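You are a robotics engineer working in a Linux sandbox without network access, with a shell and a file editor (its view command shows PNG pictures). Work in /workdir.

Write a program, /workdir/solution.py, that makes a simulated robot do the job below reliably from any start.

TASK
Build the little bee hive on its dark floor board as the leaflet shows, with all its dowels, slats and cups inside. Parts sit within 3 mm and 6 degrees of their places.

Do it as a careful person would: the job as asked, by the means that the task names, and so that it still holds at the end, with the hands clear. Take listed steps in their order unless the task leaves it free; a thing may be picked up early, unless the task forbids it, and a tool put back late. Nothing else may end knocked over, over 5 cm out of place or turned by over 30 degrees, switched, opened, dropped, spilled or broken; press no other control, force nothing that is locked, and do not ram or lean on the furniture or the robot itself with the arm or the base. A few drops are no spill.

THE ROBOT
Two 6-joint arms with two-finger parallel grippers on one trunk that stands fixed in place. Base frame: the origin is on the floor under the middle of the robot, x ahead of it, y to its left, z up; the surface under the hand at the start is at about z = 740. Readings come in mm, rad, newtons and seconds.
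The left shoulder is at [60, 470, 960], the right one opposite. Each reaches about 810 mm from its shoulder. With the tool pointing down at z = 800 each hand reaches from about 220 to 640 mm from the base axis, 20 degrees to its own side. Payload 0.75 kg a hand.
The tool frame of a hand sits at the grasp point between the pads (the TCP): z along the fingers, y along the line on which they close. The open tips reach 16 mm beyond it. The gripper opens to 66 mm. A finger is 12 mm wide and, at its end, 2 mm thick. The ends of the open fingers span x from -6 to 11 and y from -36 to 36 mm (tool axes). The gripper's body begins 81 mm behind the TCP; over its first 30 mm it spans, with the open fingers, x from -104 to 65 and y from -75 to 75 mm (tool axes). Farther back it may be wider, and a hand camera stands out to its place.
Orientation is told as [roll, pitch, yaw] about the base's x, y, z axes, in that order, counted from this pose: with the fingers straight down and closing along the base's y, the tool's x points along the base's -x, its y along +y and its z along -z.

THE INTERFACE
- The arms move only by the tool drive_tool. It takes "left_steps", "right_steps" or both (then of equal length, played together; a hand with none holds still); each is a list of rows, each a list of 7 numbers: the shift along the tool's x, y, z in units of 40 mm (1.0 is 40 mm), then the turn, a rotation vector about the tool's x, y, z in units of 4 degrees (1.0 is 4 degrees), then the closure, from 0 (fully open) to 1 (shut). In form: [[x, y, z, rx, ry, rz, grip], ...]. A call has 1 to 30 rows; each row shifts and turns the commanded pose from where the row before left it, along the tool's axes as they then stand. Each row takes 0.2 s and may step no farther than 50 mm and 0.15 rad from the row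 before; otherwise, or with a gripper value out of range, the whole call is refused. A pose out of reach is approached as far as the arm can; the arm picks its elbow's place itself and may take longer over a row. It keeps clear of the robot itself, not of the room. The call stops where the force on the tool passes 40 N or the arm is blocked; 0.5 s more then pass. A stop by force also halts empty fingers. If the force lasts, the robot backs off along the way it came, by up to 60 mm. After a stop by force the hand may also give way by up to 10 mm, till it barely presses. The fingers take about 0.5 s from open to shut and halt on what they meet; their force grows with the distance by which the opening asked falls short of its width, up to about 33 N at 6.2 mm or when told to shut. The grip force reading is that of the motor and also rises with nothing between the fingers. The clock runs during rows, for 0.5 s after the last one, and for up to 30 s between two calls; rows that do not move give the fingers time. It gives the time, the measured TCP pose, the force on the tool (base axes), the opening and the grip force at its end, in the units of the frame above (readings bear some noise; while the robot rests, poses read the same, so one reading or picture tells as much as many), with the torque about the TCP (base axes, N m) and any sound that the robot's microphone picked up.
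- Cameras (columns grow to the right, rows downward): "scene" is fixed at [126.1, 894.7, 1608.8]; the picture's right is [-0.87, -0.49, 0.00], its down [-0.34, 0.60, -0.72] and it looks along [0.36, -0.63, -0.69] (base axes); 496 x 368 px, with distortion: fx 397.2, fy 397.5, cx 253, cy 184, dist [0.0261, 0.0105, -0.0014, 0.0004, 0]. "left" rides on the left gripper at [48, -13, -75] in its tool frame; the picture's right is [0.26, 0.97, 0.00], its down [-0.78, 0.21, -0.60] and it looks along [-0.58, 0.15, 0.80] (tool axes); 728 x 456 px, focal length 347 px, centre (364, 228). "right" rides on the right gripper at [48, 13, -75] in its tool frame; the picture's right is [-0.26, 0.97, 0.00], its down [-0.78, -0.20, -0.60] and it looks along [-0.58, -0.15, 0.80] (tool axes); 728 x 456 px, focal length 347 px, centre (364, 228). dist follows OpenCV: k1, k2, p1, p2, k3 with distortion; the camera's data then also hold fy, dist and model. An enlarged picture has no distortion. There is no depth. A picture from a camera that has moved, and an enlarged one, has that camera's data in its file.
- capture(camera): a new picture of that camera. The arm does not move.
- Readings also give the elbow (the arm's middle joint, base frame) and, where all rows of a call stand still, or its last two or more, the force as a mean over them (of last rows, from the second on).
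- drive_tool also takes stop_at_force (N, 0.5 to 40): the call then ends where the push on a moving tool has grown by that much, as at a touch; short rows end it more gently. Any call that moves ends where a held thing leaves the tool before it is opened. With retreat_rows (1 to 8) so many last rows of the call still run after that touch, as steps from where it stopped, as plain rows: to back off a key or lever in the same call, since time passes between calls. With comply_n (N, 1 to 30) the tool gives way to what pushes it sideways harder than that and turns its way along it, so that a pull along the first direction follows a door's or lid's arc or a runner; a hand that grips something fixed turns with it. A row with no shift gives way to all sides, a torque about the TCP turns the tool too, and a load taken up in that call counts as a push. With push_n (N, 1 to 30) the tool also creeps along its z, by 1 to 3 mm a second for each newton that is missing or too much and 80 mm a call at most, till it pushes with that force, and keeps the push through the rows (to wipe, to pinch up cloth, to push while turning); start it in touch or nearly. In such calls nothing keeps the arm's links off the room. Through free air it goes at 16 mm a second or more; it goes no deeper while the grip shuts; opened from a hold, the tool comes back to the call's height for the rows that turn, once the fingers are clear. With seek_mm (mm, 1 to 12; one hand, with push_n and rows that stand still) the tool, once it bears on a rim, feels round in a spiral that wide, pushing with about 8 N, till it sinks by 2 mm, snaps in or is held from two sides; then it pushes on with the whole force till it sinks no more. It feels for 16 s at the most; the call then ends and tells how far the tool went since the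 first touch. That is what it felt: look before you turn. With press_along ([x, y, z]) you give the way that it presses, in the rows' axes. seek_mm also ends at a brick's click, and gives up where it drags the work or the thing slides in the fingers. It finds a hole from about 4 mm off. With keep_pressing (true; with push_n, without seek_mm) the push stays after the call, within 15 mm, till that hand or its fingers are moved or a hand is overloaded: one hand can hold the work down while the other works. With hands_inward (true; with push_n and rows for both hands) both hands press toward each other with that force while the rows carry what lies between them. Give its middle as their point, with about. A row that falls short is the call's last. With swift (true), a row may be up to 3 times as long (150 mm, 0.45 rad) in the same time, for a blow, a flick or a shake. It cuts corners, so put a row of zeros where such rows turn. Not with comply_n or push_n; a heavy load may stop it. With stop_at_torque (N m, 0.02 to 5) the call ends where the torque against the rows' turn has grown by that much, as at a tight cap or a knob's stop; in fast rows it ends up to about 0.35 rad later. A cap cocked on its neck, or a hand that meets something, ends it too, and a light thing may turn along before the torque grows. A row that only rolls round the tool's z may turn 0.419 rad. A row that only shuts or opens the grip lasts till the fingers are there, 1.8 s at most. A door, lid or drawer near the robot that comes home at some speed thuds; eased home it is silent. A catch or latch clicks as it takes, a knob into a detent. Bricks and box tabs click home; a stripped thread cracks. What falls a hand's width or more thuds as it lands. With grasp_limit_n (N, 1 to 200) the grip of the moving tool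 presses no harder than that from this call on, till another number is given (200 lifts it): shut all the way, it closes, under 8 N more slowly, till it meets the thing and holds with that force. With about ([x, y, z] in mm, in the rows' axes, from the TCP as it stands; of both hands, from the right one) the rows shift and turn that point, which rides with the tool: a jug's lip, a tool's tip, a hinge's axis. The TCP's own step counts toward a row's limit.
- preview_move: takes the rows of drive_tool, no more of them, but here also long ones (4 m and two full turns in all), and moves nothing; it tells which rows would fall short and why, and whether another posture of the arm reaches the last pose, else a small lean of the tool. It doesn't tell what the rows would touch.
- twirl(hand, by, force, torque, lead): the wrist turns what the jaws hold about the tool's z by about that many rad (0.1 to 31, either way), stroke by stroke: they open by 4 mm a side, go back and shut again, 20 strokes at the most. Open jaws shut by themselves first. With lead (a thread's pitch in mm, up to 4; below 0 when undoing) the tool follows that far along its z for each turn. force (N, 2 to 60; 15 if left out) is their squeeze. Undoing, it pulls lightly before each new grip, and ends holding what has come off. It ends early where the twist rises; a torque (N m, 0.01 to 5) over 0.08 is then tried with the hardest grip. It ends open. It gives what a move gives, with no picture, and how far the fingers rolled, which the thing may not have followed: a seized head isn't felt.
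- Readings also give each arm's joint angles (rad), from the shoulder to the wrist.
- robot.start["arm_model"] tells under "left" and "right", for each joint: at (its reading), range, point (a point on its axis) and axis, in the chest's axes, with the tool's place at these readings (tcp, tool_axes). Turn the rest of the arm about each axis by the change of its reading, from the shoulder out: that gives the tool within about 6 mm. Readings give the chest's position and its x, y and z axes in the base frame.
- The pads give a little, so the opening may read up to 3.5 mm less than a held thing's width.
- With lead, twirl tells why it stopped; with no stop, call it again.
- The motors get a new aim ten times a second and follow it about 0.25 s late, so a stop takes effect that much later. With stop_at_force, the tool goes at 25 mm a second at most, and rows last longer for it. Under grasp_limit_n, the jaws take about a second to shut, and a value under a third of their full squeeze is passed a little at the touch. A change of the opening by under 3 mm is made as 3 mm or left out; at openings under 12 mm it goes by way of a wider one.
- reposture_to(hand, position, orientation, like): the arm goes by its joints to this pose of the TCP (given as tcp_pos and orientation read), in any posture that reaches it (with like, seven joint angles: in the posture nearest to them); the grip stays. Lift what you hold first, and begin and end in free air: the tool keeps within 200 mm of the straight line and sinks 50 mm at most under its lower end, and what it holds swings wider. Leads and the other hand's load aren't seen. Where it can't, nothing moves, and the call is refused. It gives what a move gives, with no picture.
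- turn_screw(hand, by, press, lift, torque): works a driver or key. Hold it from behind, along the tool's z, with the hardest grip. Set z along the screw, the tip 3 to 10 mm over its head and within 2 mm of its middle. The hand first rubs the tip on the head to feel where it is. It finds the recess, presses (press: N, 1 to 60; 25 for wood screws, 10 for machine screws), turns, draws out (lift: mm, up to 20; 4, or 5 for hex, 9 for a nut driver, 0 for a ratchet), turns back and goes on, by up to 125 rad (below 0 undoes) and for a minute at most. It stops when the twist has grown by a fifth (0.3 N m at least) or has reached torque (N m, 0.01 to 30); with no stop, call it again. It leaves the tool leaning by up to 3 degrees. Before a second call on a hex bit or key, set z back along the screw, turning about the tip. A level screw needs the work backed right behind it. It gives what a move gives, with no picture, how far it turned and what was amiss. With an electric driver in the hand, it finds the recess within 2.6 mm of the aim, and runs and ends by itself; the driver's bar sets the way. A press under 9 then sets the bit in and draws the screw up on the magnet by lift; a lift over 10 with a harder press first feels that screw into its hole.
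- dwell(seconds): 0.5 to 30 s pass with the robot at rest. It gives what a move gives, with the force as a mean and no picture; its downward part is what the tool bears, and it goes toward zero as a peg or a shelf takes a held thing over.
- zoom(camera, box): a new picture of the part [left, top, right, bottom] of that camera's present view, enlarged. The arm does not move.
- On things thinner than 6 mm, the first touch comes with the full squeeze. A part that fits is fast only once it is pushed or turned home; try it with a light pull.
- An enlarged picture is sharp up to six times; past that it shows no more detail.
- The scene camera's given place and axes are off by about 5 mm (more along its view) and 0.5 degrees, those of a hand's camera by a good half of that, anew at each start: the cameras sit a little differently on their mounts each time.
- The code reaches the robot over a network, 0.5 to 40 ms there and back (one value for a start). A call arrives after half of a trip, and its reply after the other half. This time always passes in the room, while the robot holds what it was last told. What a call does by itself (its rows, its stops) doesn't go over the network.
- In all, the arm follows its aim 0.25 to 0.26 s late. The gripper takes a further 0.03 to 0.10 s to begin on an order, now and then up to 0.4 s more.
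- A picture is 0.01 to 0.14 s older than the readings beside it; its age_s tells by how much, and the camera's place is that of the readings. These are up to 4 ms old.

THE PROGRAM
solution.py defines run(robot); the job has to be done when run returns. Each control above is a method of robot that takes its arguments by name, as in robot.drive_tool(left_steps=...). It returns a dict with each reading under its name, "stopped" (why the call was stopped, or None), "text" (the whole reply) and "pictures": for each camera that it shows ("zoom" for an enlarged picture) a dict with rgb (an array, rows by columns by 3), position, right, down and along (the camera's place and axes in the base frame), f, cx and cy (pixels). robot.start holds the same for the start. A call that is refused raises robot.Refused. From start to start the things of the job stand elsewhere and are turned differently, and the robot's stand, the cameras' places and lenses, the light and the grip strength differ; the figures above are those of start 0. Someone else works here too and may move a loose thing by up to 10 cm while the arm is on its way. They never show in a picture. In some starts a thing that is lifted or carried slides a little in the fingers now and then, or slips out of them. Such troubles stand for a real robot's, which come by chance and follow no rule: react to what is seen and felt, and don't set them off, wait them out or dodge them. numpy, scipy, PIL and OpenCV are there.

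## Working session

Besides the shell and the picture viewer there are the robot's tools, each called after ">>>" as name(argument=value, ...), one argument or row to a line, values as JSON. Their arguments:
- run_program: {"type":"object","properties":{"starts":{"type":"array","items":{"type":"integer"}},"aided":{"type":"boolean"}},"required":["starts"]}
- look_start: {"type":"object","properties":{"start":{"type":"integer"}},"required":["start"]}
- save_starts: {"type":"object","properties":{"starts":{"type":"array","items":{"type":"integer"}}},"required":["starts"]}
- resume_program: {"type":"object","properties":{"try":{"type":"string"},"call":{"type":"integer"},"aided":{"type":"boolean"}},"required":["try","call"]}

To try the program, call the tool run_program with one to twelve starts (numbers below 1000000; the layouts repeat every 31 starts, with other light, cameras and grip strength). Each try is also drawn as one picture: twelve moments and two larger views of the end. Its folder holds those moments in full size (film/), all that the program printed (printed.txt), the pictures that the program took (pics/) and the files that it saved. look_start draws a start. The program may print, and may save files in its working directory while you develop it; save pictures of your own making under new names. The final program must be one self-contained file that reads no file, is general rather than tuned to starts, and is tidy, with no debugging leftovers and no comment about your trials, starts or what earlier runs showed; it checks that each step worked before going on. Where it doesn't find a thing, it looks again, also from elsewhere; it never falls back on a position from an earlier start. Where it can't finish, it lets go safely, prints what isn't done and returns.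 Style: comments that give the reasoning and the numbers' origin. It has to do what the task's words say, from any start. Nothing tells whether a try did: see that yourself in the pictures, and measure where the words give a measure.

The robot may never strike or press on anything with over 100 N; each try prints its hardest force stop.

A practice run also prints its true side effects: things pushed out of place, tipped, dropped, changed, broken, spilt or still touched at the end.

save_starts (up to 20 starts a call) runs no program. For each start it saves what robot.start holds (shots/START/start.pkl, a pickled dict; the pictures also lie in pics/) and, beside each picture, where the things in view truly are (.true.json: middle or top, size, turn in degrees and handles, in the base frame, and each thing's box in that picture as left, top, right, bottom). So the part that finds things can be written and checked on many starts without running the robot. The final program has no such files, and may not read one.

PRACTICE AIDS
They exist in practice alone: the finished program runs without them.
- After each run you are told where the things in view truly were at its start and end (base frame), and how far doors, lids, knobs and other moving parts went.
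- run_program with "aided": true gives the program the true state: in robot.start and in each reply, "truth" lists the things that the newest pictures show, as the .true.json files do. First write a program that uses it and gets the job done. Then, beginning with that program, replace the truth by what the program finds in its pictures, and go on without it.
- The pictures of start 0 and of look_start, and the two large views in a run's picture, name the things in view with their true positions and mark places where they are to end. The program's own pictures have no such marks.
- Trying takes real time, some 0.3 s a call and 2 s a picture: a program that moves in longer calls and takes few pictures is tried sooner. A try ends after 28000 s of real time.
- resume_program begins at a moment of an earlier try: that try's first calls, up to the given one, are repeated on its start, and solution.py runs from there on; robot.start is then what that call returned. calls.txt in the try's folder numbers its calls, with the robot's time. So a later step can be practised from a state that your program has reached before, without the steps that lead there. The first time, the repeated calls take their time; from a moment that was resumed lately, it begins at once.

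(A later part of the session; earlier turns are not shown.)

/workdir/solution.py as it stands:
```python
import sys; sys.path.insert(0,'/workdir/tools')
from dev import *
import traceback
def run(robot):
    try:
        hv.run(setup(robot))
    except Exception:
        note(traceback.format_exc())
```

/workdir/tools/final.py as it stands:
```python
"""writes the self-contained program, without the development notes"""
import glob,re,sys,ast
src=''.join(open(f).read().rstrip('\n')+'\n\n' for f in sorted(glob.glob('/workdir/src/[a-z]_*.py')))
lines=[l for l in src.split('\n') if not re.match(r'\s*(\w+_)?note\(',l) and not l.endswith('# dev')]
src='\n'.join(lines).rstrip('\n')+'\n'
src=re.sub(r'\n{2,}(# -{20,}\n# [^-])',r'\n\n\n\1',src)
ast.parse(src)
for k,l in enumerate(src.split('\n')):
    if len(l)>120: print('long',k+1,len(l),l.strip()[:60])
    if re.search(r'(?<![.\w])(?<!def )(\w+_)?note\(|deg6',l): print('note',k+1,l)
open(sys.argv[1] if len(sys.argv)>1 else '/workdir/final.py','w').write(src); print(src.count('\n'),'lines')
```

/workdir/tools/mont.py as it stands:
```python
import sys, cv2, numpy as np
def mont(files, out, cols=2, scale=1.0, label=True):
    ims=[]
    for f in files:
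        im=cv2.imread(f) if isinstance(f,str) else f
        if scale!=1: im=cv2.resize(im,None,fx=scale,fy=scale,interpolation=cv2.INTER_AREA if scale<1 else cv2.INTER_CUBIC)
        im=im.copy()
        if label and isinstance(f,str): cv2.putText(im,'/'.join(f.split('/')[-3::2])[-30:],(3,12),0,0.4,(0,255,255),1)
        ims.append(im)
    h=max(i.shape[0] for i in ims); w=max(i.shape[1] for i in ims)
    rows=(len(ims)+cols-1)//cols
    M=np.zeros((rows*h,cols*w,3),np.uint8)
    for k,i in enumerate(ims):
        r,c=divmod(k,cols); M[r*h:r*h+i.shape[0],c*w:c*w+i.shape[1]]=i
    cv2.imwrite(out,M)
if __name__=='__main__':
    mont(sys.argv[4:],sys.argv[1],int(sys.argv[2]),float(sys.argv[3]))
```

```bash
cd /workdir && sed -n 1900,2320p final.py
```

```text
    def release(self, arm, opening):
        """Eases the arm where it stands, so that it doesn't spring when the fingers open.  It does so
        slowly and keeps 1.5 N on, or the part could be jerked out of its place."""
        arm.held, arm.way = None, 0 * arm.way
        arm.follow([arm.q], -1.5 * UP, stride=4)
        arm.set_grip(opening)
        self.rise(arm)

    def let_go(self, arm, parent):
        self.belief.attach(arm.held, parent)
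        self.release(arm, arm.how.opening)

    def shake(self):
        """Pushing may have moved the hive on the table, and each box on its dowels."""
        for part in self.parts:
            if part.built and part.shape.big:
                self.belief.loosen(part, spread([1, 1, 0], [0, 0, 0.4]) * (1 if part.kind == "floor" else 0.6))

    def set_down(self, arm, end):
        """Puts the held part on the table."""
        part = arm.held

        def tool(z):
            return shift(z=z) @ end @ inv(part.local)

        self.travel(arm, tool(25))
        self.look_in_hand(arm, 0.4)
        arm.approach(tool(4))
        arm.follow(arm.line(tool(4), tool(0), 2), -3 * UP, onward=True)
        self.let_go(arm, None)
        self.lay(part, moved(end, between(end, part.T) * [1, 1, 0, 0, 0, 1]))


# ---------------------------------------------------------------------------------------------
# The job
# ---------------------------------------------------------------------------------------------

class Seat:
    """How a kind of part goes into its place, which is depth mm below the rim.

    The hand can't be aimed as finely as most parts fit.  So the part comes down off centre and
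    leaning (degrees: its +x and its +y side are lower), with its low edge surely inside, and is
    swept across till that edge catches.  A move is x, y, the lowest corner's height over the rim
    and a turn in degrees; the first free ones are made without pressing, which in free air would
    pull the soft arm 2 to 3 mm aside.  Each way can be mirrored in x and y.  The part is looked at
    from over, starts within so many mm of its aim, and is let go let_go mm above its place.  With
    stir, one that still stands on the rim is led round in circles.
    """

    def __init__(self, depth, moves, lean=(0, 0), mirrors=((1, 1),), free=0, over=None, let_go=0, within=2.2,
                 stir=False):
        self.depth, self.free, self.let_go, self.within, self.stir = depth, free, let_go, within, stir
        self.over = over or (0, 0, depth + 20)
        self.ways = [(turn(1, rad(lean[0] * x)) @ turn(0, rad(-lean[1] * y)), np.multiply(moves, (x, y, 1, rad(x * y))))
                     for x, y in mirrors]


CORNERS = list(itertools.product((1, -1), repeat=2))
DOWEL_DEPTH = 13.3
PUSH, FRICTION = 3.5, 0.7       # how hard a part is pressed down, and what it then takes to drag it along
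# The dowels' chamfers find their holes from 2 mm off, so dowels and boxes go straight down.
BOX, DOWEL = (Seat(depth, [(0, 0, -4, 0)], free=1, within=1.4, stir=True) for depth in (30 - DOWEL_DEPTH, DOWEL_DEPTH))
SEATS = dict(
    nest=BOX, brood=BOX, honey=BOX, dowel=DOWEL,
    # The plate is laid against the wall first.  It drops the last 17 mm: no finger fits behind it.
    plate=Seat(26, [(-4, -4, 3, 0), (3.5, -4, 3, 0), (3.5, -4, 0, 0), (3, 4, -1, 0), (2, 1, -2, 0)], (-3, 4),
               CORNERS[:2], free=2, over=(-12, 0, 46), let_go=17),
    # A slat's low end finds its notch, then the notch's end; then the high end is swung into its own.
    slat=Seat(9, [(-4.5, -4.5, 0, 0), (-4.5, 2, -2, 1.2), (3.5, 0, -4, 1.4), (2, 2.5, -5, -1.4), (1, 1, -5, -0.3)],
              (2, 10), CORNERS),
    cup=Seat(7, [(-2.2, -2.2, 0, 0), (2.5, 2.5, -1, 0), (1, 1, -2, 0)], (5, 5), CORNERS, over=(0, 0, 52), stir=True),
    lid=Seat(LID_PLUG, [(-4, -4, 0, 0), (3.5, -3, -2, 0), (2, 4, -3, 0), (1, 1, -3, 0)], (1.4, 1.4), CORNERS),
    bung=Seat(14, [(-2, -2, 0, 0), (2.5, 2.5, -1, 0), (1, 1, -2, 0)], (5, 5), CORNERS, within=1.8, stir=True))


def dowels(box, height):
    return [("dowel", box, (x, y, height - DOWEL_DEPTH)) for x, y in HOLES[::-1]]


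STACK = ("floor", "nest", "brood", "honey", "lid")
STEPS = [*dowels("floor", FLOOR_H), ("nest", "floor", (0, 0, FLOOR_H)), ("plate", "nest", (-83, 0, 4)),
         *[("slat", "nest", (0, y, NEST_H - 9)) for y in NOTCHES], *dowels("nest", NEST_H),
         ("brood", "nest", (0, 0, NEST_H)), *dowels("brood", BROOD_H), ("honey", "brood", (0, 0, BROOD_H)),
         *[("cup", "honey", (x, y, HONEY_FLOOR - 7)) for x, y in CUP_SEATS],
         ("lid", "honey", (0, 0, HONEY_H - LID_PLUG)), ("bung", "lid", (0, 0, LID_TOP - 14.5))]


class Fitting:
    """Puts the part that an arm holds into its place, which is local on the parent."""

    def __init__(self, worker, arm, parent, local):
        self.worker, self.arm, self.part, self.parent, self.local = worker, arm, arm.held, parent, local
        self.seat, self.floor, self.belief = SEATS[self.part.kind], worker.all("floor")[0], worker.belief
        cloud = self.part.shape.cloud
        self.foot = cloud[cloud[:, 2] < 4] * [1, 1, 0] @ local[:3, :3].T       # in the parent's axes
        self.spin = pose(local[:3, :3])

    def place(self):
        return self.parent.T @ pose(p=self.local[:3, 3])

    def tool(self, x=0, y=0, z=0, yaw=0, lean=np.eye(4)):
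        return self.place() @ upright(x, y, z, yaw) @ lean @ self.spin @ inv(self.part.local)

    def now(self):
        """The part's pose against its place."""
        return inv(self.place()) @ self.part.T @ inv(self.spin)

    def height(self):
        return apply(self.now(), self.foot)[:, 2].max()

    def press(self, poses, push=-PUSH * UP):
        self.arm.follow(np.vstack([self.arm.line(a, b, 2) for a, b in zip(poses, poses[1:])]), push, onward=True)

    def sweep(self, start, way):
        """Makes the moves of a way.  All but the last, which eases off, also pull against the friction."""
        poses, across = [start, *self.poses(way)], way[1][:, :2]
        steps = np.diff(across, axis=0, prepend=across[:1]) @ self.place()[:3, :2].T
        pulls = FRICTION * steps / np.maximum(norm(steps, axis=1, keepdims=True), 1)
        pulls[-1] = 0
        for k, pull in enumerate(pulls):
            self.press(poses[k:k + 2], PUSH * (pull - UP) * (k >= self.seat.free))
        return poses[-1]

    def poses(self, way, above=0):
        lean, moves = way
        rim = self.seat.depth - apply(lean, self.foot)[:, 2].min()
        return [self.tool(x, y, rim + z + above, yaw, lean) for x, y, z, yaw in moves]

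    def ways(self):
        """The ways that the arm can take, those with the most room first.  Sweeping toward the robot is
        liked better: the pressing arm gives that way, and a box dragged there can be pushed back."""
        arm, relief, rated = self.arm, self.worker.relief([self.part]), []
        for way in self.seat.ways:
            T = np.array(self.poses(way) + self.poses(way, 15)[:1])
            room = min(relief.headroom(T, finger_cloud(arm.gap), 2).min(), relief.headroom(T, BODY_CLOUD, 6).min())
            rating = min(slack(arm.joints_for(T)).min(), 0.2) + min(room, 5) / 50
            if room > -4:
                rated.append((rating + 0.06 * (way[1][0, 0] > 0), way))
        rated.sort(key=lambda entry: -entry[0])
        if not rated:
            raise Trouble("the %s has turned in the fingers, and the hand has no room" % self.part.kind)
        return [way for rating, way in rated if rating > min(0.1, rated[0][0] - 0.05)]

    def attempt(self, way):
        arm, seat = self.arm, self.seat
        arm.go(self.poses(way, 15)[0])
        for k in range(5):
            arm.approach(self.poses(way, 3)[0])
            if k == 0:
                self.worker.look_in_hand(arm, 0.2)
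            start, corners = self.poses(way, 3)[0], self.foot @ self.spin[:3, :3]
            miss = apply(self.part.T, corners) - apply(start @ self.part.local, corners)
            if norm(miss[:, :2], axis=1).max() < seat.within:
                break
        swept, inside = self.sweep(start, way), self.tool(z=max(seat.depth - 3, seat.let_go))
        self.press([swept, inside])
        for r in (2.5, 4, 5.5) if seat.stir else ():
            if self.now()[2, 3] > seat.depth - 2.5:
                self.press([inside, *(self.tool(*p) for p in ring(r, seat.depth - 1, 8)[[*range(8), 0]]), inside])
        if self.now()[2, 3] < seat.depth - 1.5:
            self.press([inside, self.tool(z=seat.let_go)])
        self.worker.shake()
        self.worker.look_in_hand(arm, 1.0)
        return self.height() < seat.let_go + min((seat.depth - seat.let_go) / 2, 5) and norm(self.now()[:2, 3]) < 3.5

    def centre(self):
        """A box has some play on its dowels, which mustn't add up from level to level: it is nudged
        till it stands square over the floor board."""
        aim, last = np.zeros(3), self.tool()
        for _ in range(8):
            T = inv(self.floor.T) @ self.part.T @ inv(self.spin)
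            off = np.r_[T[:2, 3], yaw_of(T)]
            if norm(off * [1, 1, 70]) < 1:
                break
            aim = np.clip(aim - 0.7 * off, [-3, -3, -0.03], [3, 3, 0.03])
            self.press([last, last := self.tool(*aim[:2], 0, aim[2])], 0)

    def check(self):
        """Looks at the part after letting go, in doubt from other sides too; tells whether it sits.  A picture
        tells little along its rays, so it is the height that counts: the rim guides the rest.  Each view
        has its say by the number of edge points that fit the seated part better than one astray."""
        part, worker, views, support = self.part, self.worker, [], 0
        size = np.ptp(part.shape.points, axis=0)
        play = spread([0.8, 0.8, 0.3], [0.15, 0.15, 0.5] if size.max() > 100 else 1.5)
        self.local, self.spin = self.local @ inv(self.spin), np.eye(4)      # it looks the same without that turn
        for k in range(3):
            self.belief.put(part, self.parent, self.local, spread(0, 0))
            arm = worker.go_to_see([part], apply(part.T, (0, 0, size[2] / 2)), max(150, 1.5 * size.max()), views)
            views.append(worker.look(arm, [part])[0])
            before, count = self.belief.save(), worker.expected(part, views[-1])
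            free = worker.refit(views[-1], part, spread([1.5, 1.5, 3 + self.seat.let_go / 2], 3))
            astray, left = self.height() > 2.5 or norm(self.now()[:2, 3]) > 4.5, self.belief.save()
            self.belief.restore(before)
            seated = worker.refit(views[-1], part, play)
            support += count * (max(seated, free * (not astray), 0.3) - max(free * astray - 0.03, 0.55))
            sits = support > (0 if k else 4)
            if not (sits and seated):
                self.belief.restore(left)
            if sits or k and support < -20:
                break
        part.lost = not (sits or free)
        return sits

    def run(self):
        arm, seat = self.arm, self.seat
        self.worker.travel(arm, self.tool(*seat.over))
        self.worker.look_in_hand(arm, 0.4)
        if self.floor.lost:
            raise Trouble("the hive isn't where it was")
        for k in range(5):
            ways = self.ways()
            if self.attempt(ways[k % len(ways)]):
                if seat is BOX:
                    self.centre()
                self.worker.let_go(arm, self.parent)
                return self.check()
            arm.go(shift(z=seat.depth + 12 - self.now()[2, 3]) @ arm.tool.T, 8)
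        raise Trouble("the %s doesn't go in" % self.part.kind)


class Builder(Worker):
    def choose(self, kind, goal, lift):
        """Of like parts, the one that is easy to take now and would be hard to get at later."""
        rounds = itertools.count()
        while not (loose := [part for part in self.all(kind) if not part.built]):
            if next(rounds) == 3:
                raise Impasse("no %s can be found" % kind)
            self.look_round()
        hive = apply(self.all("floor")[0].T, grid(-80, 80, -80, 80, 0, 140, 1000))

        def cost(part):
            try:
                now = plan_leg(self, part, goal, lift, 1).cost
            except Trouble:
                now = 100
            later = Relief([hive, *pieces_of(other for other in self.parts if other is not part)])
            later = Stances(list(self.arms.values()), HANDLING[kind], part.T[None], later).cost.min()
            return now - min(later, 25) * (kind == "dowel")

        return min(loose, key=cost) if len(loose) > 1 else loose[0]

    def put_aside(self, arm):
        """Stands the held part on the nearest free spot that suits the grasp as it now is.  If it has
        turned too far in the fingers for that, it is let down leaning, and drops the last bit."""
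        part, how, turns, relief = arm.held, arm.how, HANDLING[arm.held.kind].turns, self.relief([arm.held])
        spots, tight = (x[:100000 // len(turns)] for x in free_spots(self, part, relief))
        spots, tight = (spots[:, None] @ turns).reshape(-1, 4, 4), np.repeat(tight, len(turns))
        tight = tight + norm(spots[:, :3, 3] - part.T[:3, 3], axis=1) / 200
        for stance in (np.eye(4), pose(rot(2, -yaw_of(part.T)) @ part.T[:3, :3])):
            tips = apply(stance @ inv(part.local), how.fingers) - 1.5 * UP
            low = np.vstack([tips, apply(stance, part.shape.cloud)])[:, 2].min()
            ends = spots @ shift(z=-low) @ stance
            cost = awkwardness(arm, how.fingers, ends @ inv(part.local), relief, 30) + tight
            if np.isfinite(cost).any():
                self.set_down(arm, ends[np.argmin(cost)])
                return
        raise Trouble("there is no room to set the %s down" % part.kind)

    def recover(self):
        """After trouble: gets the hand empty and clear, and makes sure how the part then stands."""
        arm = self.working
        if arm.held and arm.gap < arm.how.width - 4:        # it has slipped out
            self.belief.put(arm.held, None, self.relief([arm.held]).settle(arm.held.T, arm.held.shape), spread(0, 0))
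            arm.held.lost, arm.held = True, None
        if not arm.held and arm.grip == 1:
            self.release(arm, arm.gap + 14)
        self.rise(arm)
        if part := arm.held:
            self.put_aside(arm)
            self.search(part, anew=True)

    def persist(self, work, tries):
        """Does a piece of work till it says that it is done; it is told how often it has gone wrong."""
        setbacks, trouble = 0, None
        for _ in range(tries):
            try:
                if trouble:
                    self.recover()
                    trouble = None
                for lost in [part for part in self.parts if part.lost]:
                    self.search(lost)
                if work(setbacks):
                    return
            except Impasse:
                raise
            except Trouble as error:
                setbacks, trouble = setbacks + 1, error
        raise trouble or Trouble("it didn't come right in %d tries" % tries)

    def stand_up(self, chance):
        """Does one leg toward standing a toppled part up; tells whether there was one to do.  A part that
        no hand can get at has to wait: the things round it may yet be taken away."""
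        for part in self.parts:
            plans = [plan_righting(self, part, how, chance) for how in RIGHTING[part.kind]] if part.toppled else []
            if any(plans):
                leg, T = min(filter(None, plans), key=lambda plan: plan[0].cost)
                self.lay(part, T)
                self.pick(part, leg)
                self.set_down(leg.arm, leg.end)
                self.examine(part)
                return True
        return False

    def put_in(self, kind, base, at):
        parent, seat, part = self.all(base)[0], SEATS[kind], None

        def move(setbacks):
            nonlocal part
            goal, lift = parent.T @ shift(*at) @ shift(z=seat.let_go), seat.over[2] - seat.let_go
            if part not in self.parts or part.toppled:
                part = self.choose(kind, goal, lift)
            if self.stand_up(setbacks):
                return False
            leg = plan_leg(self, part, goal, lift, chance=setbacks)
            local = shift(z=-seat.let_go) @ inv(parent.T) @ leg.end
            self.pick(part, leg)
            if leg.final:
                part.built = Fitting(self, leg.arm, parent, local).run()
            else:
                self.set_down(leg.arm, leg.end)
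            return part.built

        self.persist(move, 18)

    def nudge(self, boxes, floor, arm, touch, way):
        """Pushes the first box along.  The hand is aimed at where the box should be, and presses a little
        harder each time, since the arm is softer than the box's friction.  It stops 1.4 mm early: the
        fingertips stand out 0.9 mm more than their corners tell, and the joints break free in jerks."""
        def tool(ahead):
            return pose(p=ahead * along) @ boxes[0].T @ touch

        along = boxes[0].T[:3, :2] @ way[:2]
        self.take_turn(arm)
        arm.ask_gap(0)
        self.travel(arm, tool(-30))
        self.look(arm)
        arm.go(tool(-12))
        self.look(arm)
        if floor.lost:
            raise Trouble("the hive isn't where it was")
        lack = max(lacking(boxes, floor, way), 0)
        arm.follow(arm.line(arm.tool.T, tool(0), 3))
        for force in np.arange(1.5, 18, 0.4):       # the whole stack slides at about 14 N
            arm.follow(arm.joints_for(tool(lack)[None]), force * along, onward=True)
            if between(tool(lack), arm.tool.T)[:3] @ along > -1.4:
                break
        x, y, spin = lack * way
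        boxes[0].local = boxes[0].local @ upright(x, y, 0, spin / LEVER)
        self.belief.loosen(boxes[0], spread([0.7, 0.7, 0], [0, 0, 0.5]))
        arm.go(tool(-30), 10)

    def inspect(self, floor, boxes):
        """Looks at the stack twice with each hand: what one side's pictures get amiss, the other's undo."""
        self.shake()
        for hand in (self.working, self.other(self.working)):
            self.working, views = hand, []
            for _ in range(2):
                arm = self.go_to_see([floor, *boxes[:3]], (floor.T + boxes[-1].T)[:3, 3] / 2, 330, views)
                views.append(self.look(arm)[0])
        if floor.lost:
            raise Trouble("the hive isn't where it was")

    def square_up(self):
        """Each box has about 2 mm of play on its dowels, and fitting the later parts pushes it about.
        So the lowest box that is off is nudged back, till all stand square over the floor board:
        within half the 3 mm allowed, since what lies in a box has a play of its own."""
        floor, *boxes = [part for kind in STACK for part in self.all(kind) if part.built]
        rounds = itertools.count()

        def improve(_):
            self.inspect(floor, boxes)
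            for k, misfit in enumerate(misfits(boxes, floor)):
                if norm(misfit) > 1.5 and (plan := plan_nudge(self, boxes[k:], floor)) and next(rounds) < 7:
                    self.nudge(boxes[k:], floor, *plan)
                    return False
            return True

        self.persist(improve, 12)
        return {box.kind: norm(misfit[:2]) for box, misfit in zip(boxes, misfits(boxes, floor))}

    def finish(self):
        """Leaves both hands empty and clear of the work."""
        def withdraw(_):
            self.recover()
            for arm in (self.working, self.other(self.working)):
                self.park(arm)
            return True

        for part in self.parts:
            part.lost = False
        self.persist(withdraw, 3)


def run(robot):
    builder, steps = Builder(robot), list(STEPS)
    try:
        builder.survey()
        while steps:
            if steps[0][0] in ("brood", "lid"):     # the small parts have just pushed their box about
                builder.square_up()
            builder.put_in(*steps[0])
            del steps[0]
        astray = [kind for kind, off in builder.square_up().items() if off > 3]
        print("Not done: bringing the %s within 3 mm." % " and ".join(astray) if astray else "The hive is built.")
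    except Trouble as trouble:
        left = ["%s on the %s" % step[:2] for step in steps] + ["squaring up the stack"]
        print("Stopped, as %s.  Not done: %s." % (trouble, ", ".join(left)))
    try:
        builder.finish()
    except Trouble as trouble:
        print("Not done: clearing the hands away, as %s." % trouble)
```

```bash
cd /workdir && cat tools/score.py | head -40; tail -32 runs/040_start207/log.txt | cut -c1-220; grep -n "note(" src/j_job.py | cut -c1-200
```

```text
import sys; sys.path.insert(0,'/workdir/tools')
from dev import *
# offsets of all parts from their places on the floor board, from the truth that an aided run logged
NAME={v:k for k,v in KIND.items()}
Z=dict(floor=0,nest=30,brood=90,honey=140,lid=179)
def score(run):
    S=[(c,T['things'] if isinstance(T,dict) else T) for c,T in unpickle('/workdir/runs/%s/truth.pkl'%run)]
    def at(name,upto=1e9,near=None):
        for c,T in S[::-1]:
            for t in T:
                if c<=upto and t['name']==name and (near is None or norm(tpose(t)[1][:3,3]-near)<9): return c,tpose(t)[1],t
    n=at('nest box')[1]; F=at('hive floor')[1].copy() if at('hive floor') else shift(round(n[0,3]/50)*50,round((n[1,3]-20)/50)*50+20,740); F[0,3]+=0.25*(abs(F[0,3]%50-49.5)<.1)-0.25*(abs(F[0,3]%50-.5)<.1); out=[]; worst=0
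    for kind,base,p in STEPS:
        goal=F@shift(*p)@shift(z=Z[base]); x=at(NAME[kind],near=goal[:3,3])
        if x is None: out.append('%s MISSING'%kind); worst=99; continue
        c,T,t=x
        if base!='floor':
            then=at(NAME[base],c); T=at(NAME[base])[1]@inv(then[1])@T
        d=T[:3,3]-goal[:3,3]; yaw=np.degrees(np.arctan(np.tan(yaw_of(T)-yaw_of(F)))) if kind not in('dowel','cup','bung') else 0
        worst=max(worst,norm(d)); out.append('%s%.1f%s'%(kind[:2],norm(d),'/%.0f°'%max(abs(yaw),t['tilt']) if max(abs(yaw),t['tilt'])>2.5 else ''))
    print('%-14s worst %.1f |'%(run,worst),*out)
for r in sys.argv[1:]: score(r)
830 travel left 20 [-0.6 -2.2 -1.4  0.0 -0.1 -0.1]
831   see nudge ne92/75 li114/9 br98/182 ho94/102 fl87/13
833   see nudge ne80/41 li103/14 br97/179 ho93/129 fl77/7
833  start [-1.4  2.4  0.6] [-0.8  2.9  0.4] lack 2.5
835   push 1.5 [ 2.4  1.2  1.0 -0.1 -0.1  0.7] F [-5.4  3.5 -1.4]
836   push 1.9 [ 2.4  1.2  1.0 -0.0 -0.1  0.6] F [-4.2  1.9  0.1]
837   push 2.3 [ 2.5  1.1  0.9 -0.0 -0.1  0.6] F [-3.9  2.4  0.0]
838   push 2.7 [ 2.5  1.1  0.9  0.0 -0.1  0.7] F [-3.3  3.0 -0.1]
839   push 3.1 [ 2.6  1.1  0.9  0.0 -0.1  0.7] F [-2.4  2.4 -0.7]
840   push 3.5 [ 2.6  1.1  0.9  0.0 -0.1  0.7] F [-5.0  2.1 -0.4]
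841   push 3.9 [ 2.7  1.0  1.0  0.0 -0.1  0.7] F [-3.4  3.6  0.1]
842   push 4.3 [ 2.7  1.0  1.0  0.0 -0.1  0.8] F [-5.4  3.4 -0.3]
843   push 4.7 [ 2.9  0.9  1.1  0.0 -0.1  0.8] F [-5.3  3.2  0.1]
844   push 5.1 [ 3.0  0.5  1.4 -0.2 -0.1  0.9] F [-1.6  3.1  0.1]
845   push 5.5 [ 3.3 -0.2  1.2 -0.3 -0.2  0.8] F [-5.0  3.4  0.0]
846   push 5.9 [ 3.2 -0.2  1.2 -0.3 -0.2  0.8] F [-1.4  2.8  0.6]
847   push 6.3 [ 3.3 -0.3  1.2 -0.3 -0.2  0.8] F [-3.5  3.3 -0.3]
848   push 6.7 [ 3.1 -0.4  1.2 -0.3 -0.2  0.7] F [-3.2  4.2 -0.6]
849   push 7.1 [ 3.1 -0.5  1.3 -0.3 -0.2  0.7] F [0.5 3.1 0.5]
850   push 7.5 [ 3.1 -0.6  1.2 -0.3 -0.2  0.7] F [0.2 1.6 0.5]
851   push 7.9 [ 1.9 -2.1  1.5 -0.4  0.0  0.5] F [-3.6  3.8 -0.1]
854 travel left 9 [-0.1 -3.1  0.6 -0.0 -0.2 -0.2]
855   see inspect ne84/193 li99/156 br91/142 ho97/121 fl88/124 tr97/11 re75/20 pl81/83
858 travel left 28 [ 1.3  0.8 -1.6  0.1  0.4 -0.1]
859   see inspect ne69/228 li101/152 br86/115 ho92/130 fl86/141 tr96/211 pl65/112
860 travel left 21 [-0.9 -0.4  1.7  0.1 -0.0 -0.2]
863 travel right 29 [-0.3  1.1 -0.2 -0.1  0.1 -0.0]
864   see inspect ne73/223 li102/118 br86/130 ho96/102 fl89/149 re83/95 pl64/106
866 travel right 16 [-1.1  0.6  1.6  0.1 -0.2 -0.2]
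867   see inspect ne83/149 li98/241 br92/145 ho94/149 fl89/134 tr90/10 pl75/37 bu96/25
867 MISFIT [-0.8  0.3 -0.1] [-0.8  0.8  0.3] [-0.6 -0.6 -0.2] [-0.2 -0.0 -0.4]
868 travel right 24 [ 1.0 -1.8 -2.5 -0.2 -0.1  0.0]
91:            fitting_note(self, "  move")
110:        note(" ways", np.array([r for r, _ in rated]) * 100)
123:            fitting_note(self, "rim", start)
128:        fitting_note(self, "swept")
130:        fitting_note(self, "in")
134:                fitting_note(self, "stirred")
139:        fitting_note(self, "home")
149:            note(" centre", off * [1, 1, 57.3], "aim", aim * [1, 1, 57.3])
169:            fitting_note(self, "as left %.2f" % free)
174:            fitting_note(self, "as seated %.2f support %.0f" % (seated, support))
266:                note("TROUBLE", error)
277:                note("LEG", part.kind, leg.arm.hand, "Righting", "cost %.0f lean %.0f > %.0f" % (leg.cost, *np.degrees([lean_of(T), lean_of(leg.end)])), "tilts", -np.degrees(np.arcsin([(T @ leg.gr
296:            note("LEG", kind, leg.arm.hand, leg.final, "tilt %.0f" % np.degrees(np.arcsin(-leg.grasp[2, 0])), part.T[:3, 3], leg.end[:3, 3])
299:            save_note(self, "picked", (part, leg, parent, local))
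325:        note(" start", *misfits(boxes, floor), "lack %.1f" % lack)
329:            note("  push %.1f" % force, deg6(between(tool(0), arm.tool.T)), "F", arm.force)
345:        note("MISFIT", *misfits(boxes, floor))
384:        checkpoint_note(builder, steps)
390:            checkpoint_note(builder, steps)
394:        note("FAILED", trouble)
```

View /workdir/runs/040_start207/film.png

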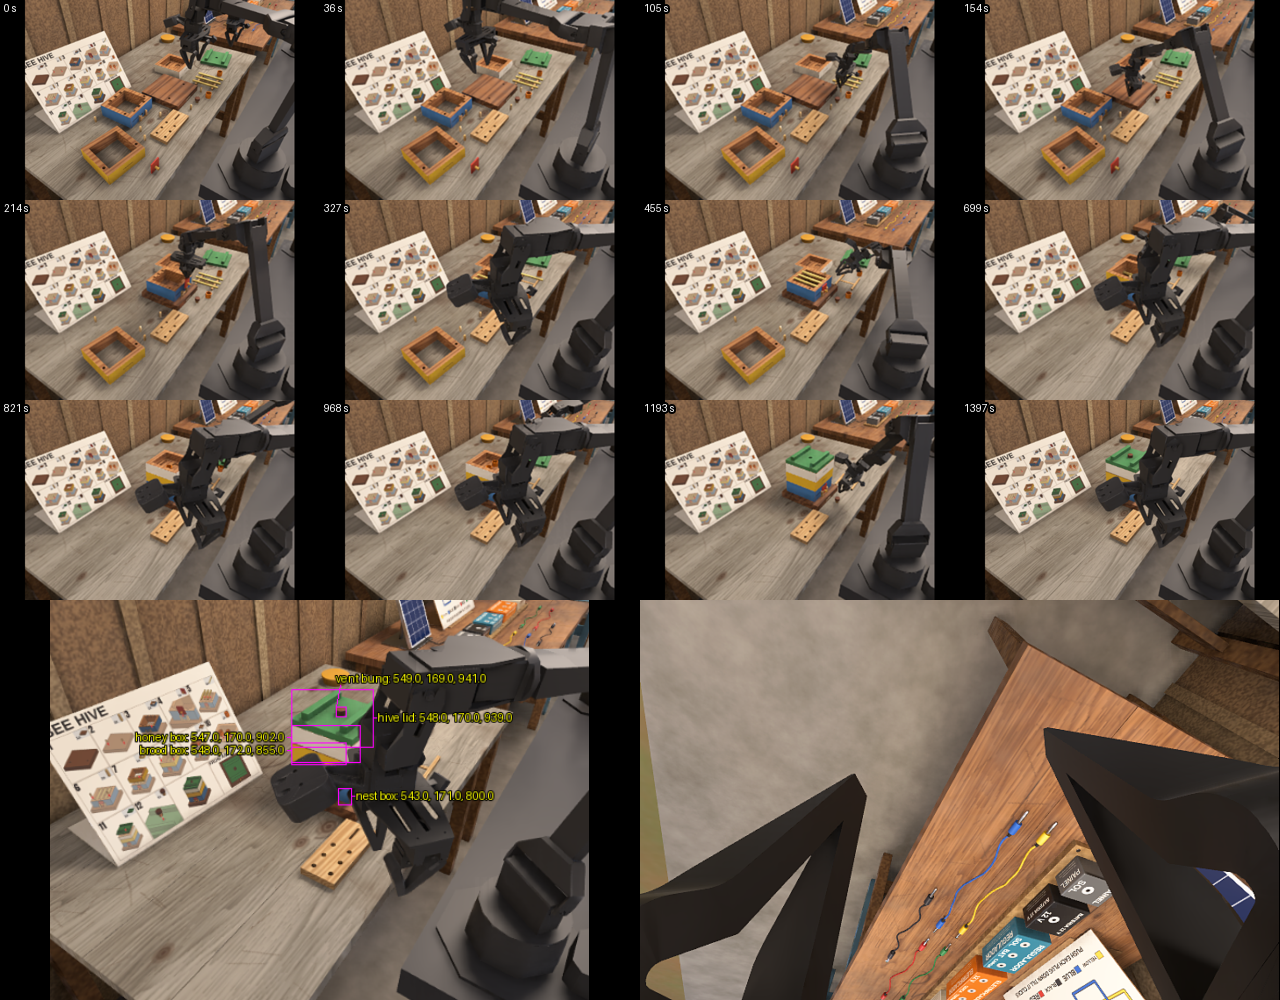

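```bash
cd /workdir && tail -3 runs/040_start207/calls.txt | cut -c1-200; cat > tools/truth_dev.py <<'E'
def run(robot):
    seen={}
    for r in [robot.start]+[robot.capture(camera=c) for c in ('scene','left','right')]:
        for t in r.get('truth') or []:
            seen[t['name'],tuple(t['centre'])]=t
    for (n,c),t in seen.items():
        if 'hive' in n or 'box' in n or 'cup' in n or 'slat' in n or 'plate' in n or 'bung' in n or 'block' in n:
            print(n,c,t.get('yaw'),t.get('tilt'))
E
cp tools/truth_dev.py solution.py
```

```text
866 1389.8 s drive_tool
867 1390.2 s capture
868 1397.0 s drive_tool
```

>>> resume_program(
  try="040_start207",
  call=867,
  aided=true,
)

```text
start 207: the program ran to its end; ended at 1390 s after 3 calls; force stops 0; side effects: none; picture: runs/041_start207/film.png
truly, at the start (base frame, mm): nest box middle [625.0, 395.0, 770.0], turned -87.0 degrees; brood box middle [507.0, 619.0, 765.0], turned -100.0 degrees; honey box middle [652.0, -46.0, 762.0], turned -89.0 degrees; hive lid middle [483.0, -281.0, 759.0], turned -80.0 degrees; hive dowel middle [461.0, 492.0, 755.0], turned 157.0 degrees; hive dowel middle [417.0, 75.0, 755.0], turned 137.0 degrees; hive dowel middle [485.0, 346.0, 755.0], turned -23.0 degrees; hive dowel middle [505.0, 464.0, 755.0], turned -117.0 degrees; hive dowel middle [396.0, 225.0, 755.0], turned -158.0 degrees; hive dowel middle [701.0, 524.0, 755.0], turned -79.0 degrees; entrance plate middle [344.0, 582.0, 765.0], turned -94.0 degrees; bamboo slat middle [423.0, 17.0, 756.0], turned -87.0 degrees; bamboo slat middle [425.0, -24.0, 756.0], turned -87.0 degrees; bamboo slat middle [427.0, -66.0, 756.0], turned -87.0 degrees; feeder cup middle [399.0, -127.0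, 753.0], turned 6.0 degrees; feeder cup middle [369.0, 93.0, 753.0], turned -20.0 degrees
truly, at the end (base frame, mm): nest box middle [543.0, 171.0, 800.0], turned -91.0 degrees; brood box middle [548.0, 172.0, 855.0], turned -90.0 degrees; honey box middle [547.0, 170.0, 902.0], turned -91.0 degrees; hive lid middle [548.0, 170.0, 939.0], turned -91.0 degrees; entrance plate middle [456.0, 172.0, 799.0], turned -91.0 degrees; vent bung middle [549.0, 169.0, 941.0], turned -104.0 degrees; slat rest middle [425.0, -25.0, 746.0], turned -87.0 degrees; hive floor middle [541.0, 170.0, 755.0], turned -91.0 degrees; dowel block middle [415.0, 375.0, 749.0], turned -90.0 degrees
nest box (543.0, 171.0, 800.0) -91.0 0
brood box (548.0, 172.0, 855.0) -90.0 0
honey box (547.0, 170.0, 902.0) -91.0 0
hive lid (548.0, 170.0, 939.0) -91.0 0
hive dowel (502.0, 101.0, 881.0) 44.0 1
hive dowel (502.0, 101.0, 771.0) 102.0 0
hive dowel (502.0, 102.0, 831.0) 20.0 0
hive dowel (504.0, 241.0, 831.0) 19.0 0
hive dowel (504.0, 241.0, 771.0) -139.0 0
hive dowel (504.0, 241.0, 881.0) -46.0 2
entrance plate (456.0, 172.0, 799.0) -91.0 0
bamboo slat (549.0, 206.0, 825.0) -91.0 0
bamboo slat (547.0, 170.0, 825.0) -91.0 0
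bamboo slat (547.0, 134.0, 825.0) 89.0 0
feeder cup (536.0, 143.0, 898.0) 23.0 0
feeder cup (537.0, 196.0, 898.0) 178.0 0
vent bung (549.0, 169.0, 941.0) -104.0 0
slat rest (425.0, -25.0, 746.0) -87.0 0
hive floor (541.0, 170.0, 755.0) -91.0 0
dowel block (415.0, 375.0, 749.0) -90.0 0
```

```bash
cd /workdir; ls runs/039_start3 runs/039_start3/see | head -30; du -sh runs/039_start3/*; sed -n '/^221 DROPPED/,/^250 /p' runs/039_start3/log.txt | cut -c1-200 | head -40; echo; sed -n '/^504 DROPPED/,/^525 /p' runs/039_start0/log.txt | cut -c1-200 | head -40; cat tools/dev.py | head -90
```

```text
runs/039_start3:
calls.txt
film.png
log.txt
moves.pkl
printed.txt
replies.pkl
see
solution.py
truth.pkl

runs/039_start3/see:
0074.jpg
0078.jpg
0081.jpg
0090.jpg
0093.jpg
0096.jpg
0099.jpg
0104.jpg
0108.jpg
0111.jpg
0114.jpg
0123.jpg
0127.jpg
0130.jpg
0134.jpg
0137.jpg
0146.jpg
0149.jpg
16K	runs/039_start3/calls.txt
1.7M	runs/039_start3/film.png
112K	runs/039_start3/log.txt
484K	runs/039_start3/moves.pkl
0	runs/039_start3/printed.txt
808K	runs/039_start3/replies.pkl
8.9M	runs/039_start3/see
4.0K	runs/039_start3/solution.py
396K	runs/039_start3/truth.pkl
221 DROPPED bung [437.4 490.3 779.7] []
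221 CHECKPOINT dropped t=367 cpu=37
227 travel left 12 [ 0.2  0.6 -0.7  0.2  0.1  0.1]
228   see search br94/251 bu15/20
230 travel left 7 [-0.5  0.9 -0.6  0.4  0.3  0.1]
231   see search br91/214 bu15/34
231 score 0.5
231 confirm bung [446.0 441.0 740.0] [446.0 441.0 740.0] lean 0 yaw 0 0.45 -5
231 confirm bung [433.0 441.0 752.0] [437.0 444.0 752.0] lean 90 yaw 5 0.49 -11
231 confirm bung [435.0 435.0 752.0] [435.0 435.0 752.0] lean 90 yaw 30 0.52 -3
231 confirm bung [439.0 430.0 752.0] [437.0 427.0 752.0] lean 90 yaw 59 0.56 1
231 confirm bung [446.0 428.0 752.0] [442.0 427.0 752.0] lean 90 yaw 76 0.57 4
231 confirm bung [452.0 430.0 752.0] [460.0 431.0 752.0] lean 90 yaw 128 0.55 1
231 confirm bung [457.0 435.0 752.0] [465.0 437.0 752.0] lean 90 yaw 150 0.52 -4
231 confirm bung [459.0 441.0 752.0] [459.0 441.0 752.0] lean 90 yaw 180 0.47 -14
231 confirm bung [457.0 448.0 752.0] [457.0 448.0 752.0] lean 90 yaw -150 0.45 -17
231 confirm bung [452.0 453.0 752.0] [453.0 454.0 752.0] lean 90 yaw -113 0.55 2
231 confirm bung [446.0 454.0 752.0] [446.0 454.0 752.0] lean 90 yaw -90 0.49 -10
231 confirm bung [439.0 453.0 752.0] [439.0 453.0 752.0] lean 90 yaw -60 0.47 -14
231 confirm bung [435.0 448.0 752.0] [441.0 449.0 752.0] lean 90 yaw -28 0.43 -23
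231 confirm bung [434.0 441.0 747.0] [434.0 441.0 747.0] lean 72 yaw 0 0.42 -22
231 confirm bung [435.0 435.0 747.0] [434.0 437.0 747.0] lean 72 yaw 37 0.58 7
231 confirm bung [440.0 431.0 747.0] [439.0 431.0 747.0] lean 72 yaw 63 0.56 2
231 confirm bung [446.0 429.0 747.0] [457.0 430.0 747.0] lean 72 yaw 103 0.52 -4
231 confirm bung [452.0 431.0 747.0] [451.0 434.0 747.0] lean 72 yaw 112 0.69 21
231 confirm bung [457.0 435.0 747.0] [456.0 436.0 747.0] lean 72 yaw 128 0.51 -6
231 confirm bung [458.0 441.0 747.0] [451.0 448.0 747.0] lean 72 yaw -160 0.49 -9
231 confirm bung [457.0 447.0 747.0] [457.0 447.0 747.0] lean 72 yaw -150 0.45 -17
231 confirm bung [452.0 452.0 747.0] [452.0 452.0 747.0] lean 72 yaw -120 0.51 -7
231 confirm bung [446.0 454.0 747.0] [446.0 454.0 747.0] lean 72 yaw -90 0.48 -12
231 confirm bung [440.0 452.0 747.0] [445.0 449.0 747.0] lean 72 yaw -65 0.51 -6
231 confirm bung [435.0 447.0 747.0] [435.0 447.0 747.0] lean 72 yaw -30 0.5 -9
231 confirm bung [446.0 441.0 767.0] [446.0 447.0 767.0] lean 180 yaw 57 0.9 63
231 FOUND bung [   8.9  -43.2   27.0 -172.4  -51.6   -0.1] [446.4 447.2 767.0] lean 180.0
233 travel left 15 [ 1.6  1.3  1.1  0.0 -0.3  0.1]
234   see examine ne67/211 br88/251 ho73/63 fl98/24 pl78/49 do88/58
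237 travel left 34 [ 0.0  1.2  1.1  0.1 -0.1 -0.3]
238   see examine br88/148 pl86/81 do88/44
240 travel left 13 [-0.6  4.1 -3.8 -0.0  0.4  0.3]
241   see search br47/235

504 DROPPED dowel [ 369.2 -174.3  793.3] [([381.0, -262.0, 745.0], -175.0, 90, [740.0, 750.0])]
504 CHECKPOINT dropped t=903 cpu=173
508 travel right 16 [-0.8  1.5  0.5  0.4  0.1  0.1]
509   see search li100/177 ho93/240 fl91/155 sl87/91 sl76/79 sl73/81 re74/107 cu90/50 do9/41 do87/30
511 travel right 7 [-0.8 -0.9  0.2  0.0  0.2 -0.1]
512   see search li101/106 ho92/105 fl91/105 sl91/79 sl89/67 sl91/73 re76/77 cu86/59 do97/21 do10/40
512 score 0.8
512 confirm dowel [ 402.0 -155.0  740.0] [ 402.0 -155.0  740.0] lean 0 yaw 0 0.43 -7
512 confirm dowel [ 387.0 -155.0  745.0] [ 387.0 -155.0  745.0] lean 90 yaw 0 0.42 -18
512 confirm dowel [ 389.0 -162.0  745.0] [ 389.0 -162.0  745.0] lean 90 yaw 30 0.43 -13
512 confirm dowel [ 394.0 -168.0  745.0] [ 394.0 -168.0  745.0] lean 90 yaw 60 0.31 -31
512 confirm dowel [ 402.0 -170.0  745.0] [ 411.0 -163.0  747.0] lean 95 yaw 89 0.51 -7
512 confirm dowel [ 409.0 -168.0  745.0] [ 409.0 -168.0  745.0] lean 90 yaw 120 0.46 -11
512 confirm dowel [ 415.0 -162.0  745.0] [ 417.0 -149.0  745.0] lean 82 yaw 159 0.46 -14
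512 confirm dowel [ 417.0 -155.0  745.0] [ 417.0 -148.0  745.0] lean 83 yaw -178 0.55 -2
512 confirm dowel [ 415.0 -147.0  745.0] [ 422.0 -140.0  748.0] lean 100 yaw -143 0.44 -14
512 confirm dowel [ 409.0 -142.0  745.0] [ 404.0 -130.0  755.0] lean 122 yaw -96 0.62 1
512 confirm dowel [ 402.0 -140.0  745.0] [ 411.0 -134.0  745.0] lean 84 yaw -90 0.49 -9
512 confirm dowel [ 394.0 -142.0  745.0] [ 394.0 -142.0  745.0] lean 90 yaw -60 0.5 -8
512 confirm dowel [ 389.0 -147.0  745.0] [ 389.0 -139.0  749.0] lean 97 yaw -19 0.44 -15
512 FOUND dowel [  34.3   44.7   14.9   97.3 -126.1   68.2] [ 403.6 -129.6  754.9] lean 121.6
514 travel right 11 [ 0.1  0.8  0.1 -0.2  0.1 -0.0]
515   see examine ne66/27 li96/99 ho91/281 fl96/37 sl89/88 sl79/111 sl82/114 re80/83 cu92/133
517 travel right 15 [-0.4 -1.9 -0.2 -0.1  0.4 -0.1]
518   see examine li96/137 ho81/156 fl93/48 sl96/54 sl80/56 sl84/61 re84/94 cu81/86
518 score 1.1
518 confirm dowel [ 398.0 -117.0  752.0] [ 398.0 -117.0  752.0] lean 0 yaw 0 0.47 -11
518 confirm dowel [ 383.0 -117.0  757.0] [ 383.0 -117.0  757.0] lean 90 yaw 0 0.35 -52
518 confirm dowel [ 385.0 -125.0  757.0] [ 385.0 -125.0  757.0] lean 90 yaw 30 0.25 -89
518 confirm dowel [ 391.0 -130.0  757.0] [ 397.0 -132.0  758.0] lean 93 yaw 82 0.62 31
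518 confirm dowel [ 398.0 -132.0  757.0] [ 393.0 -131.0  751.0] lean 88 yaw 80 0.71 48
518 confirm dowel [ 406.0 -130.0  757.0] [ 406.0 -130.0  757.0] lean 90 yaw 120 0.37 -51
518 confirm dowel [ 411.0 -125.0  757.0] [ 411.0 -125.0  757.0] lean 90 yaw 150 0.31 -55
518 confirm dowel [ 413.0 -117.0  757.0] [ 413.0 -117.0  757.0] lean 90 yaw 180 0.37 -49
518 confirm dowel [ 411.0 -110.0  757.0] [ 406.0 -109.0  744.0] lean 72 yaw -135 0.36 -46
518 confirm dowel [ 406.0 -104.0  757.0] [ 392.0 -102.0  751.0] lean 90 yaw -90 0.59 15
518 confirm dowel [ 398.0 -102.0  757.0] [ 391.0 -101.0  752.0] lean 93 yaw -79 0.68 40
518 confirm dowel [ 391.0 -104.0  757.0] [ 389.0 -102.0  753.0] lean 100 yaw -62 0.56 10
518 confirm dowel [ 385.0 -110.0  757.0] [ 385.0 -110.0  757.0] lean 90 yaw -30 0.2 -71
518 FOUND dowel [ -10.1   -1.5   -3.9   22.9   46.2 -159.9] [ 393.5 -131.1  750.9] lean 88.3
import sys,os,time,json,pickle
os.environ.setdefault('OMP_NUM_THREADS','1'); sys.path.insert(0,'/workdir/tools')
import numpy as np, cv2
from hive import *
import hive as hv
from mont import mont
np.set_printoptions(precision=2,suppress=True,linewidth=190)
KIND={'nest box':'nest','brood box':'brood','honey box':'honey','hive lid':'lid','hive dowel':'dowel','entrance plate':'plate','bamboo slat':'slat','feeder cup':'cup','vent bung':'bung','hive floor':'floor','slat rest':'rest','dowel block':'tray'}
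def tpose(t):
    k=KIND.get(t['name']); c=t['centre']
    P=upright(c[0],c[1],t['foot_top_z'][0],rad(t['yaw']+90))
    return k,P@shift({'nest':5,'plate':7.5,'floor':7.5}.get(k,0))
def truth(s):
    T={}
    for c in ['scene','left','right']:
        for t in json.load(open(f'/workdir/shots/{s%31}/pics/000_{c}.true.json'))['things']: T[(t['name'],tuple(t['centre']))]=t
    return [x for x in map(tpose,T.values()) if x[0]]
def deg6(x): return np.r_[x[:3],np.degrees(x[3:])]
def draw(fit,scale=1,im=None):
    view=fit.view
    if im is None:
        im=view.rgb[:,:,::-1].copy(); im[view.robot>0]=im[view.robot>0]*.7+np.array([50,0,0])
        if scale!=1: im=cv2.resize(im,None,fx=scale,fy=scale,interpolation=cv2.INTER_CUBIC)
    for e in fit.edges:
        for (u,v),h in zip(e.uv,e.hits()):
            cv2.circle(im,(int(((u+.5)*scale-.5)*16),int(((v+.5)*scale-.5)*16)),14,(0,255,0) if h>.4 else (255,0,255),-1,cv2.LINE_AA,4)
    return im
class Rec:
    """records all replies"""
    def __init__(s,robot): s.r=robot; s.start=robot.start; s.Refused=robot.Refused; s.log=[]
    def __getattr__(s,n):
        def f(**k):
            r=getattr(s.r,n)(**k); s.log.append((n,k,r)); return r
        return f
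class Play:
    def __init__(s,start,log): s.start=start; s.log=list(log); s.Refused=RuntimeError
    def __getattr__(s,n):
        def f(**k):
            m,_,r=s.log.pop(0); assert m==n,(m,n); return r
        return f
def startno(): return int(os.getcwd().split('start')[-1].split('_')[0])
np.set_printoptions(precision=1,suppress=True,linewidth=190,floatmode='fixed')
class Count:
    """counts calls; logs stops, sounds and the truth"""
    def __init__(s,robot): s.r=robot; s.start=robot.start; s.Refused=robot.Refused; s.known={}; s.limit=1e9
    def __getattr__(s,n):
        if n.startswith('__'): raise AttributeError(n)
        def f(**k):
            if hv.CALLS[0]>s.limit: raise RuntimeError('too many calls')
            r=getattr(s.r,n)(**k); hv.CALLS[0]+=1; hv.CALLS[1]=r.get('clock',hv.CALLS[1])
            extra=[l for l in r['text'].split('\n') if l.strip() and l.split(':')[0] not in s.start and not l.startswith(('left_','right_','chest','clock'))]
            if n not in('capture','zoom') and (r['stopped'] or 'out of reach' in r['text'] or any('sound' in l or 'hear' in l or 'thud' in l or 'click' in l for l in extra) or n!='drive_tool' or 'push_n' in k): note('   REPLY',r['stopped'],' | '.join(extra)[:400])
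            pickle.dump((hv.CALLS[0],n,k,{a:({c:{x:y for x,y in p.items() if x!='rgb'} for c,p in b.items()} if a=='pictures' else b) for a,b in r.items() if a not in('text','truth')}),open('replies.pkl','ab'))
            if n=='capture' and r.get('truth'): pickle.dump((hv.CALLS[0],r['truth']),open('truth.pkl','ab'))
            return r
        return f
def setup(robot):
    hv.LOG=open('log.txt','w'); os.makedirs('see',exist_ok=True); os.makedirs('ck',exist_ok=True); hv.PICS='see'; hv.SAVE[0]=checkpoint; return Count(robot)
def bind(w,R):
    w.robot=R
    for a in w.arms.values(): a.robot=R
class Slim(pickle.Pickler):
    def persistent_id(s,o):
        if isinstance(o,Shape):
            for k,v in SHAPES.items():
                if v is o: return k
class Fat(pickle.Unpickler):
    def persistent_load(s,k): return SHAPES[k]
def checkpoint(w,tag='',extra=None):
    R=w.robot; bind(w,None)
    if tag is None: smooth=extra.smooth; extra.smooth=None
    with open('ck/%s%04d.pkl'%('v' if tag is None else '',hv.CALLS[0]),'wb') as f: Slim(f).dump((w,hv.CALLS,extra))
    bind(w,R)
    if tag is None: extra.smooth=smooth
    else: note('CHECKPOINT',tag,'t=%.0f cpu=%.0f'%(hv.CALLS[1],time.process_time()))
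def resume(R,path):
    w,c,extra=Fat(open(path,'rb')).load(); hv.CALLS[:]=c; bind(w,R)
    if isinstance(extra,View): extra.smooth=cv2.GaussianBlur(extra.rgb.astype(np.float32),(0,0),0.8)
    return w,extra
def unpickle(path):
    out=[]
    with open(path,'rb') as f:
        while True:
            try: out.append(pickle.load(f))
            except EOFError: return out
```

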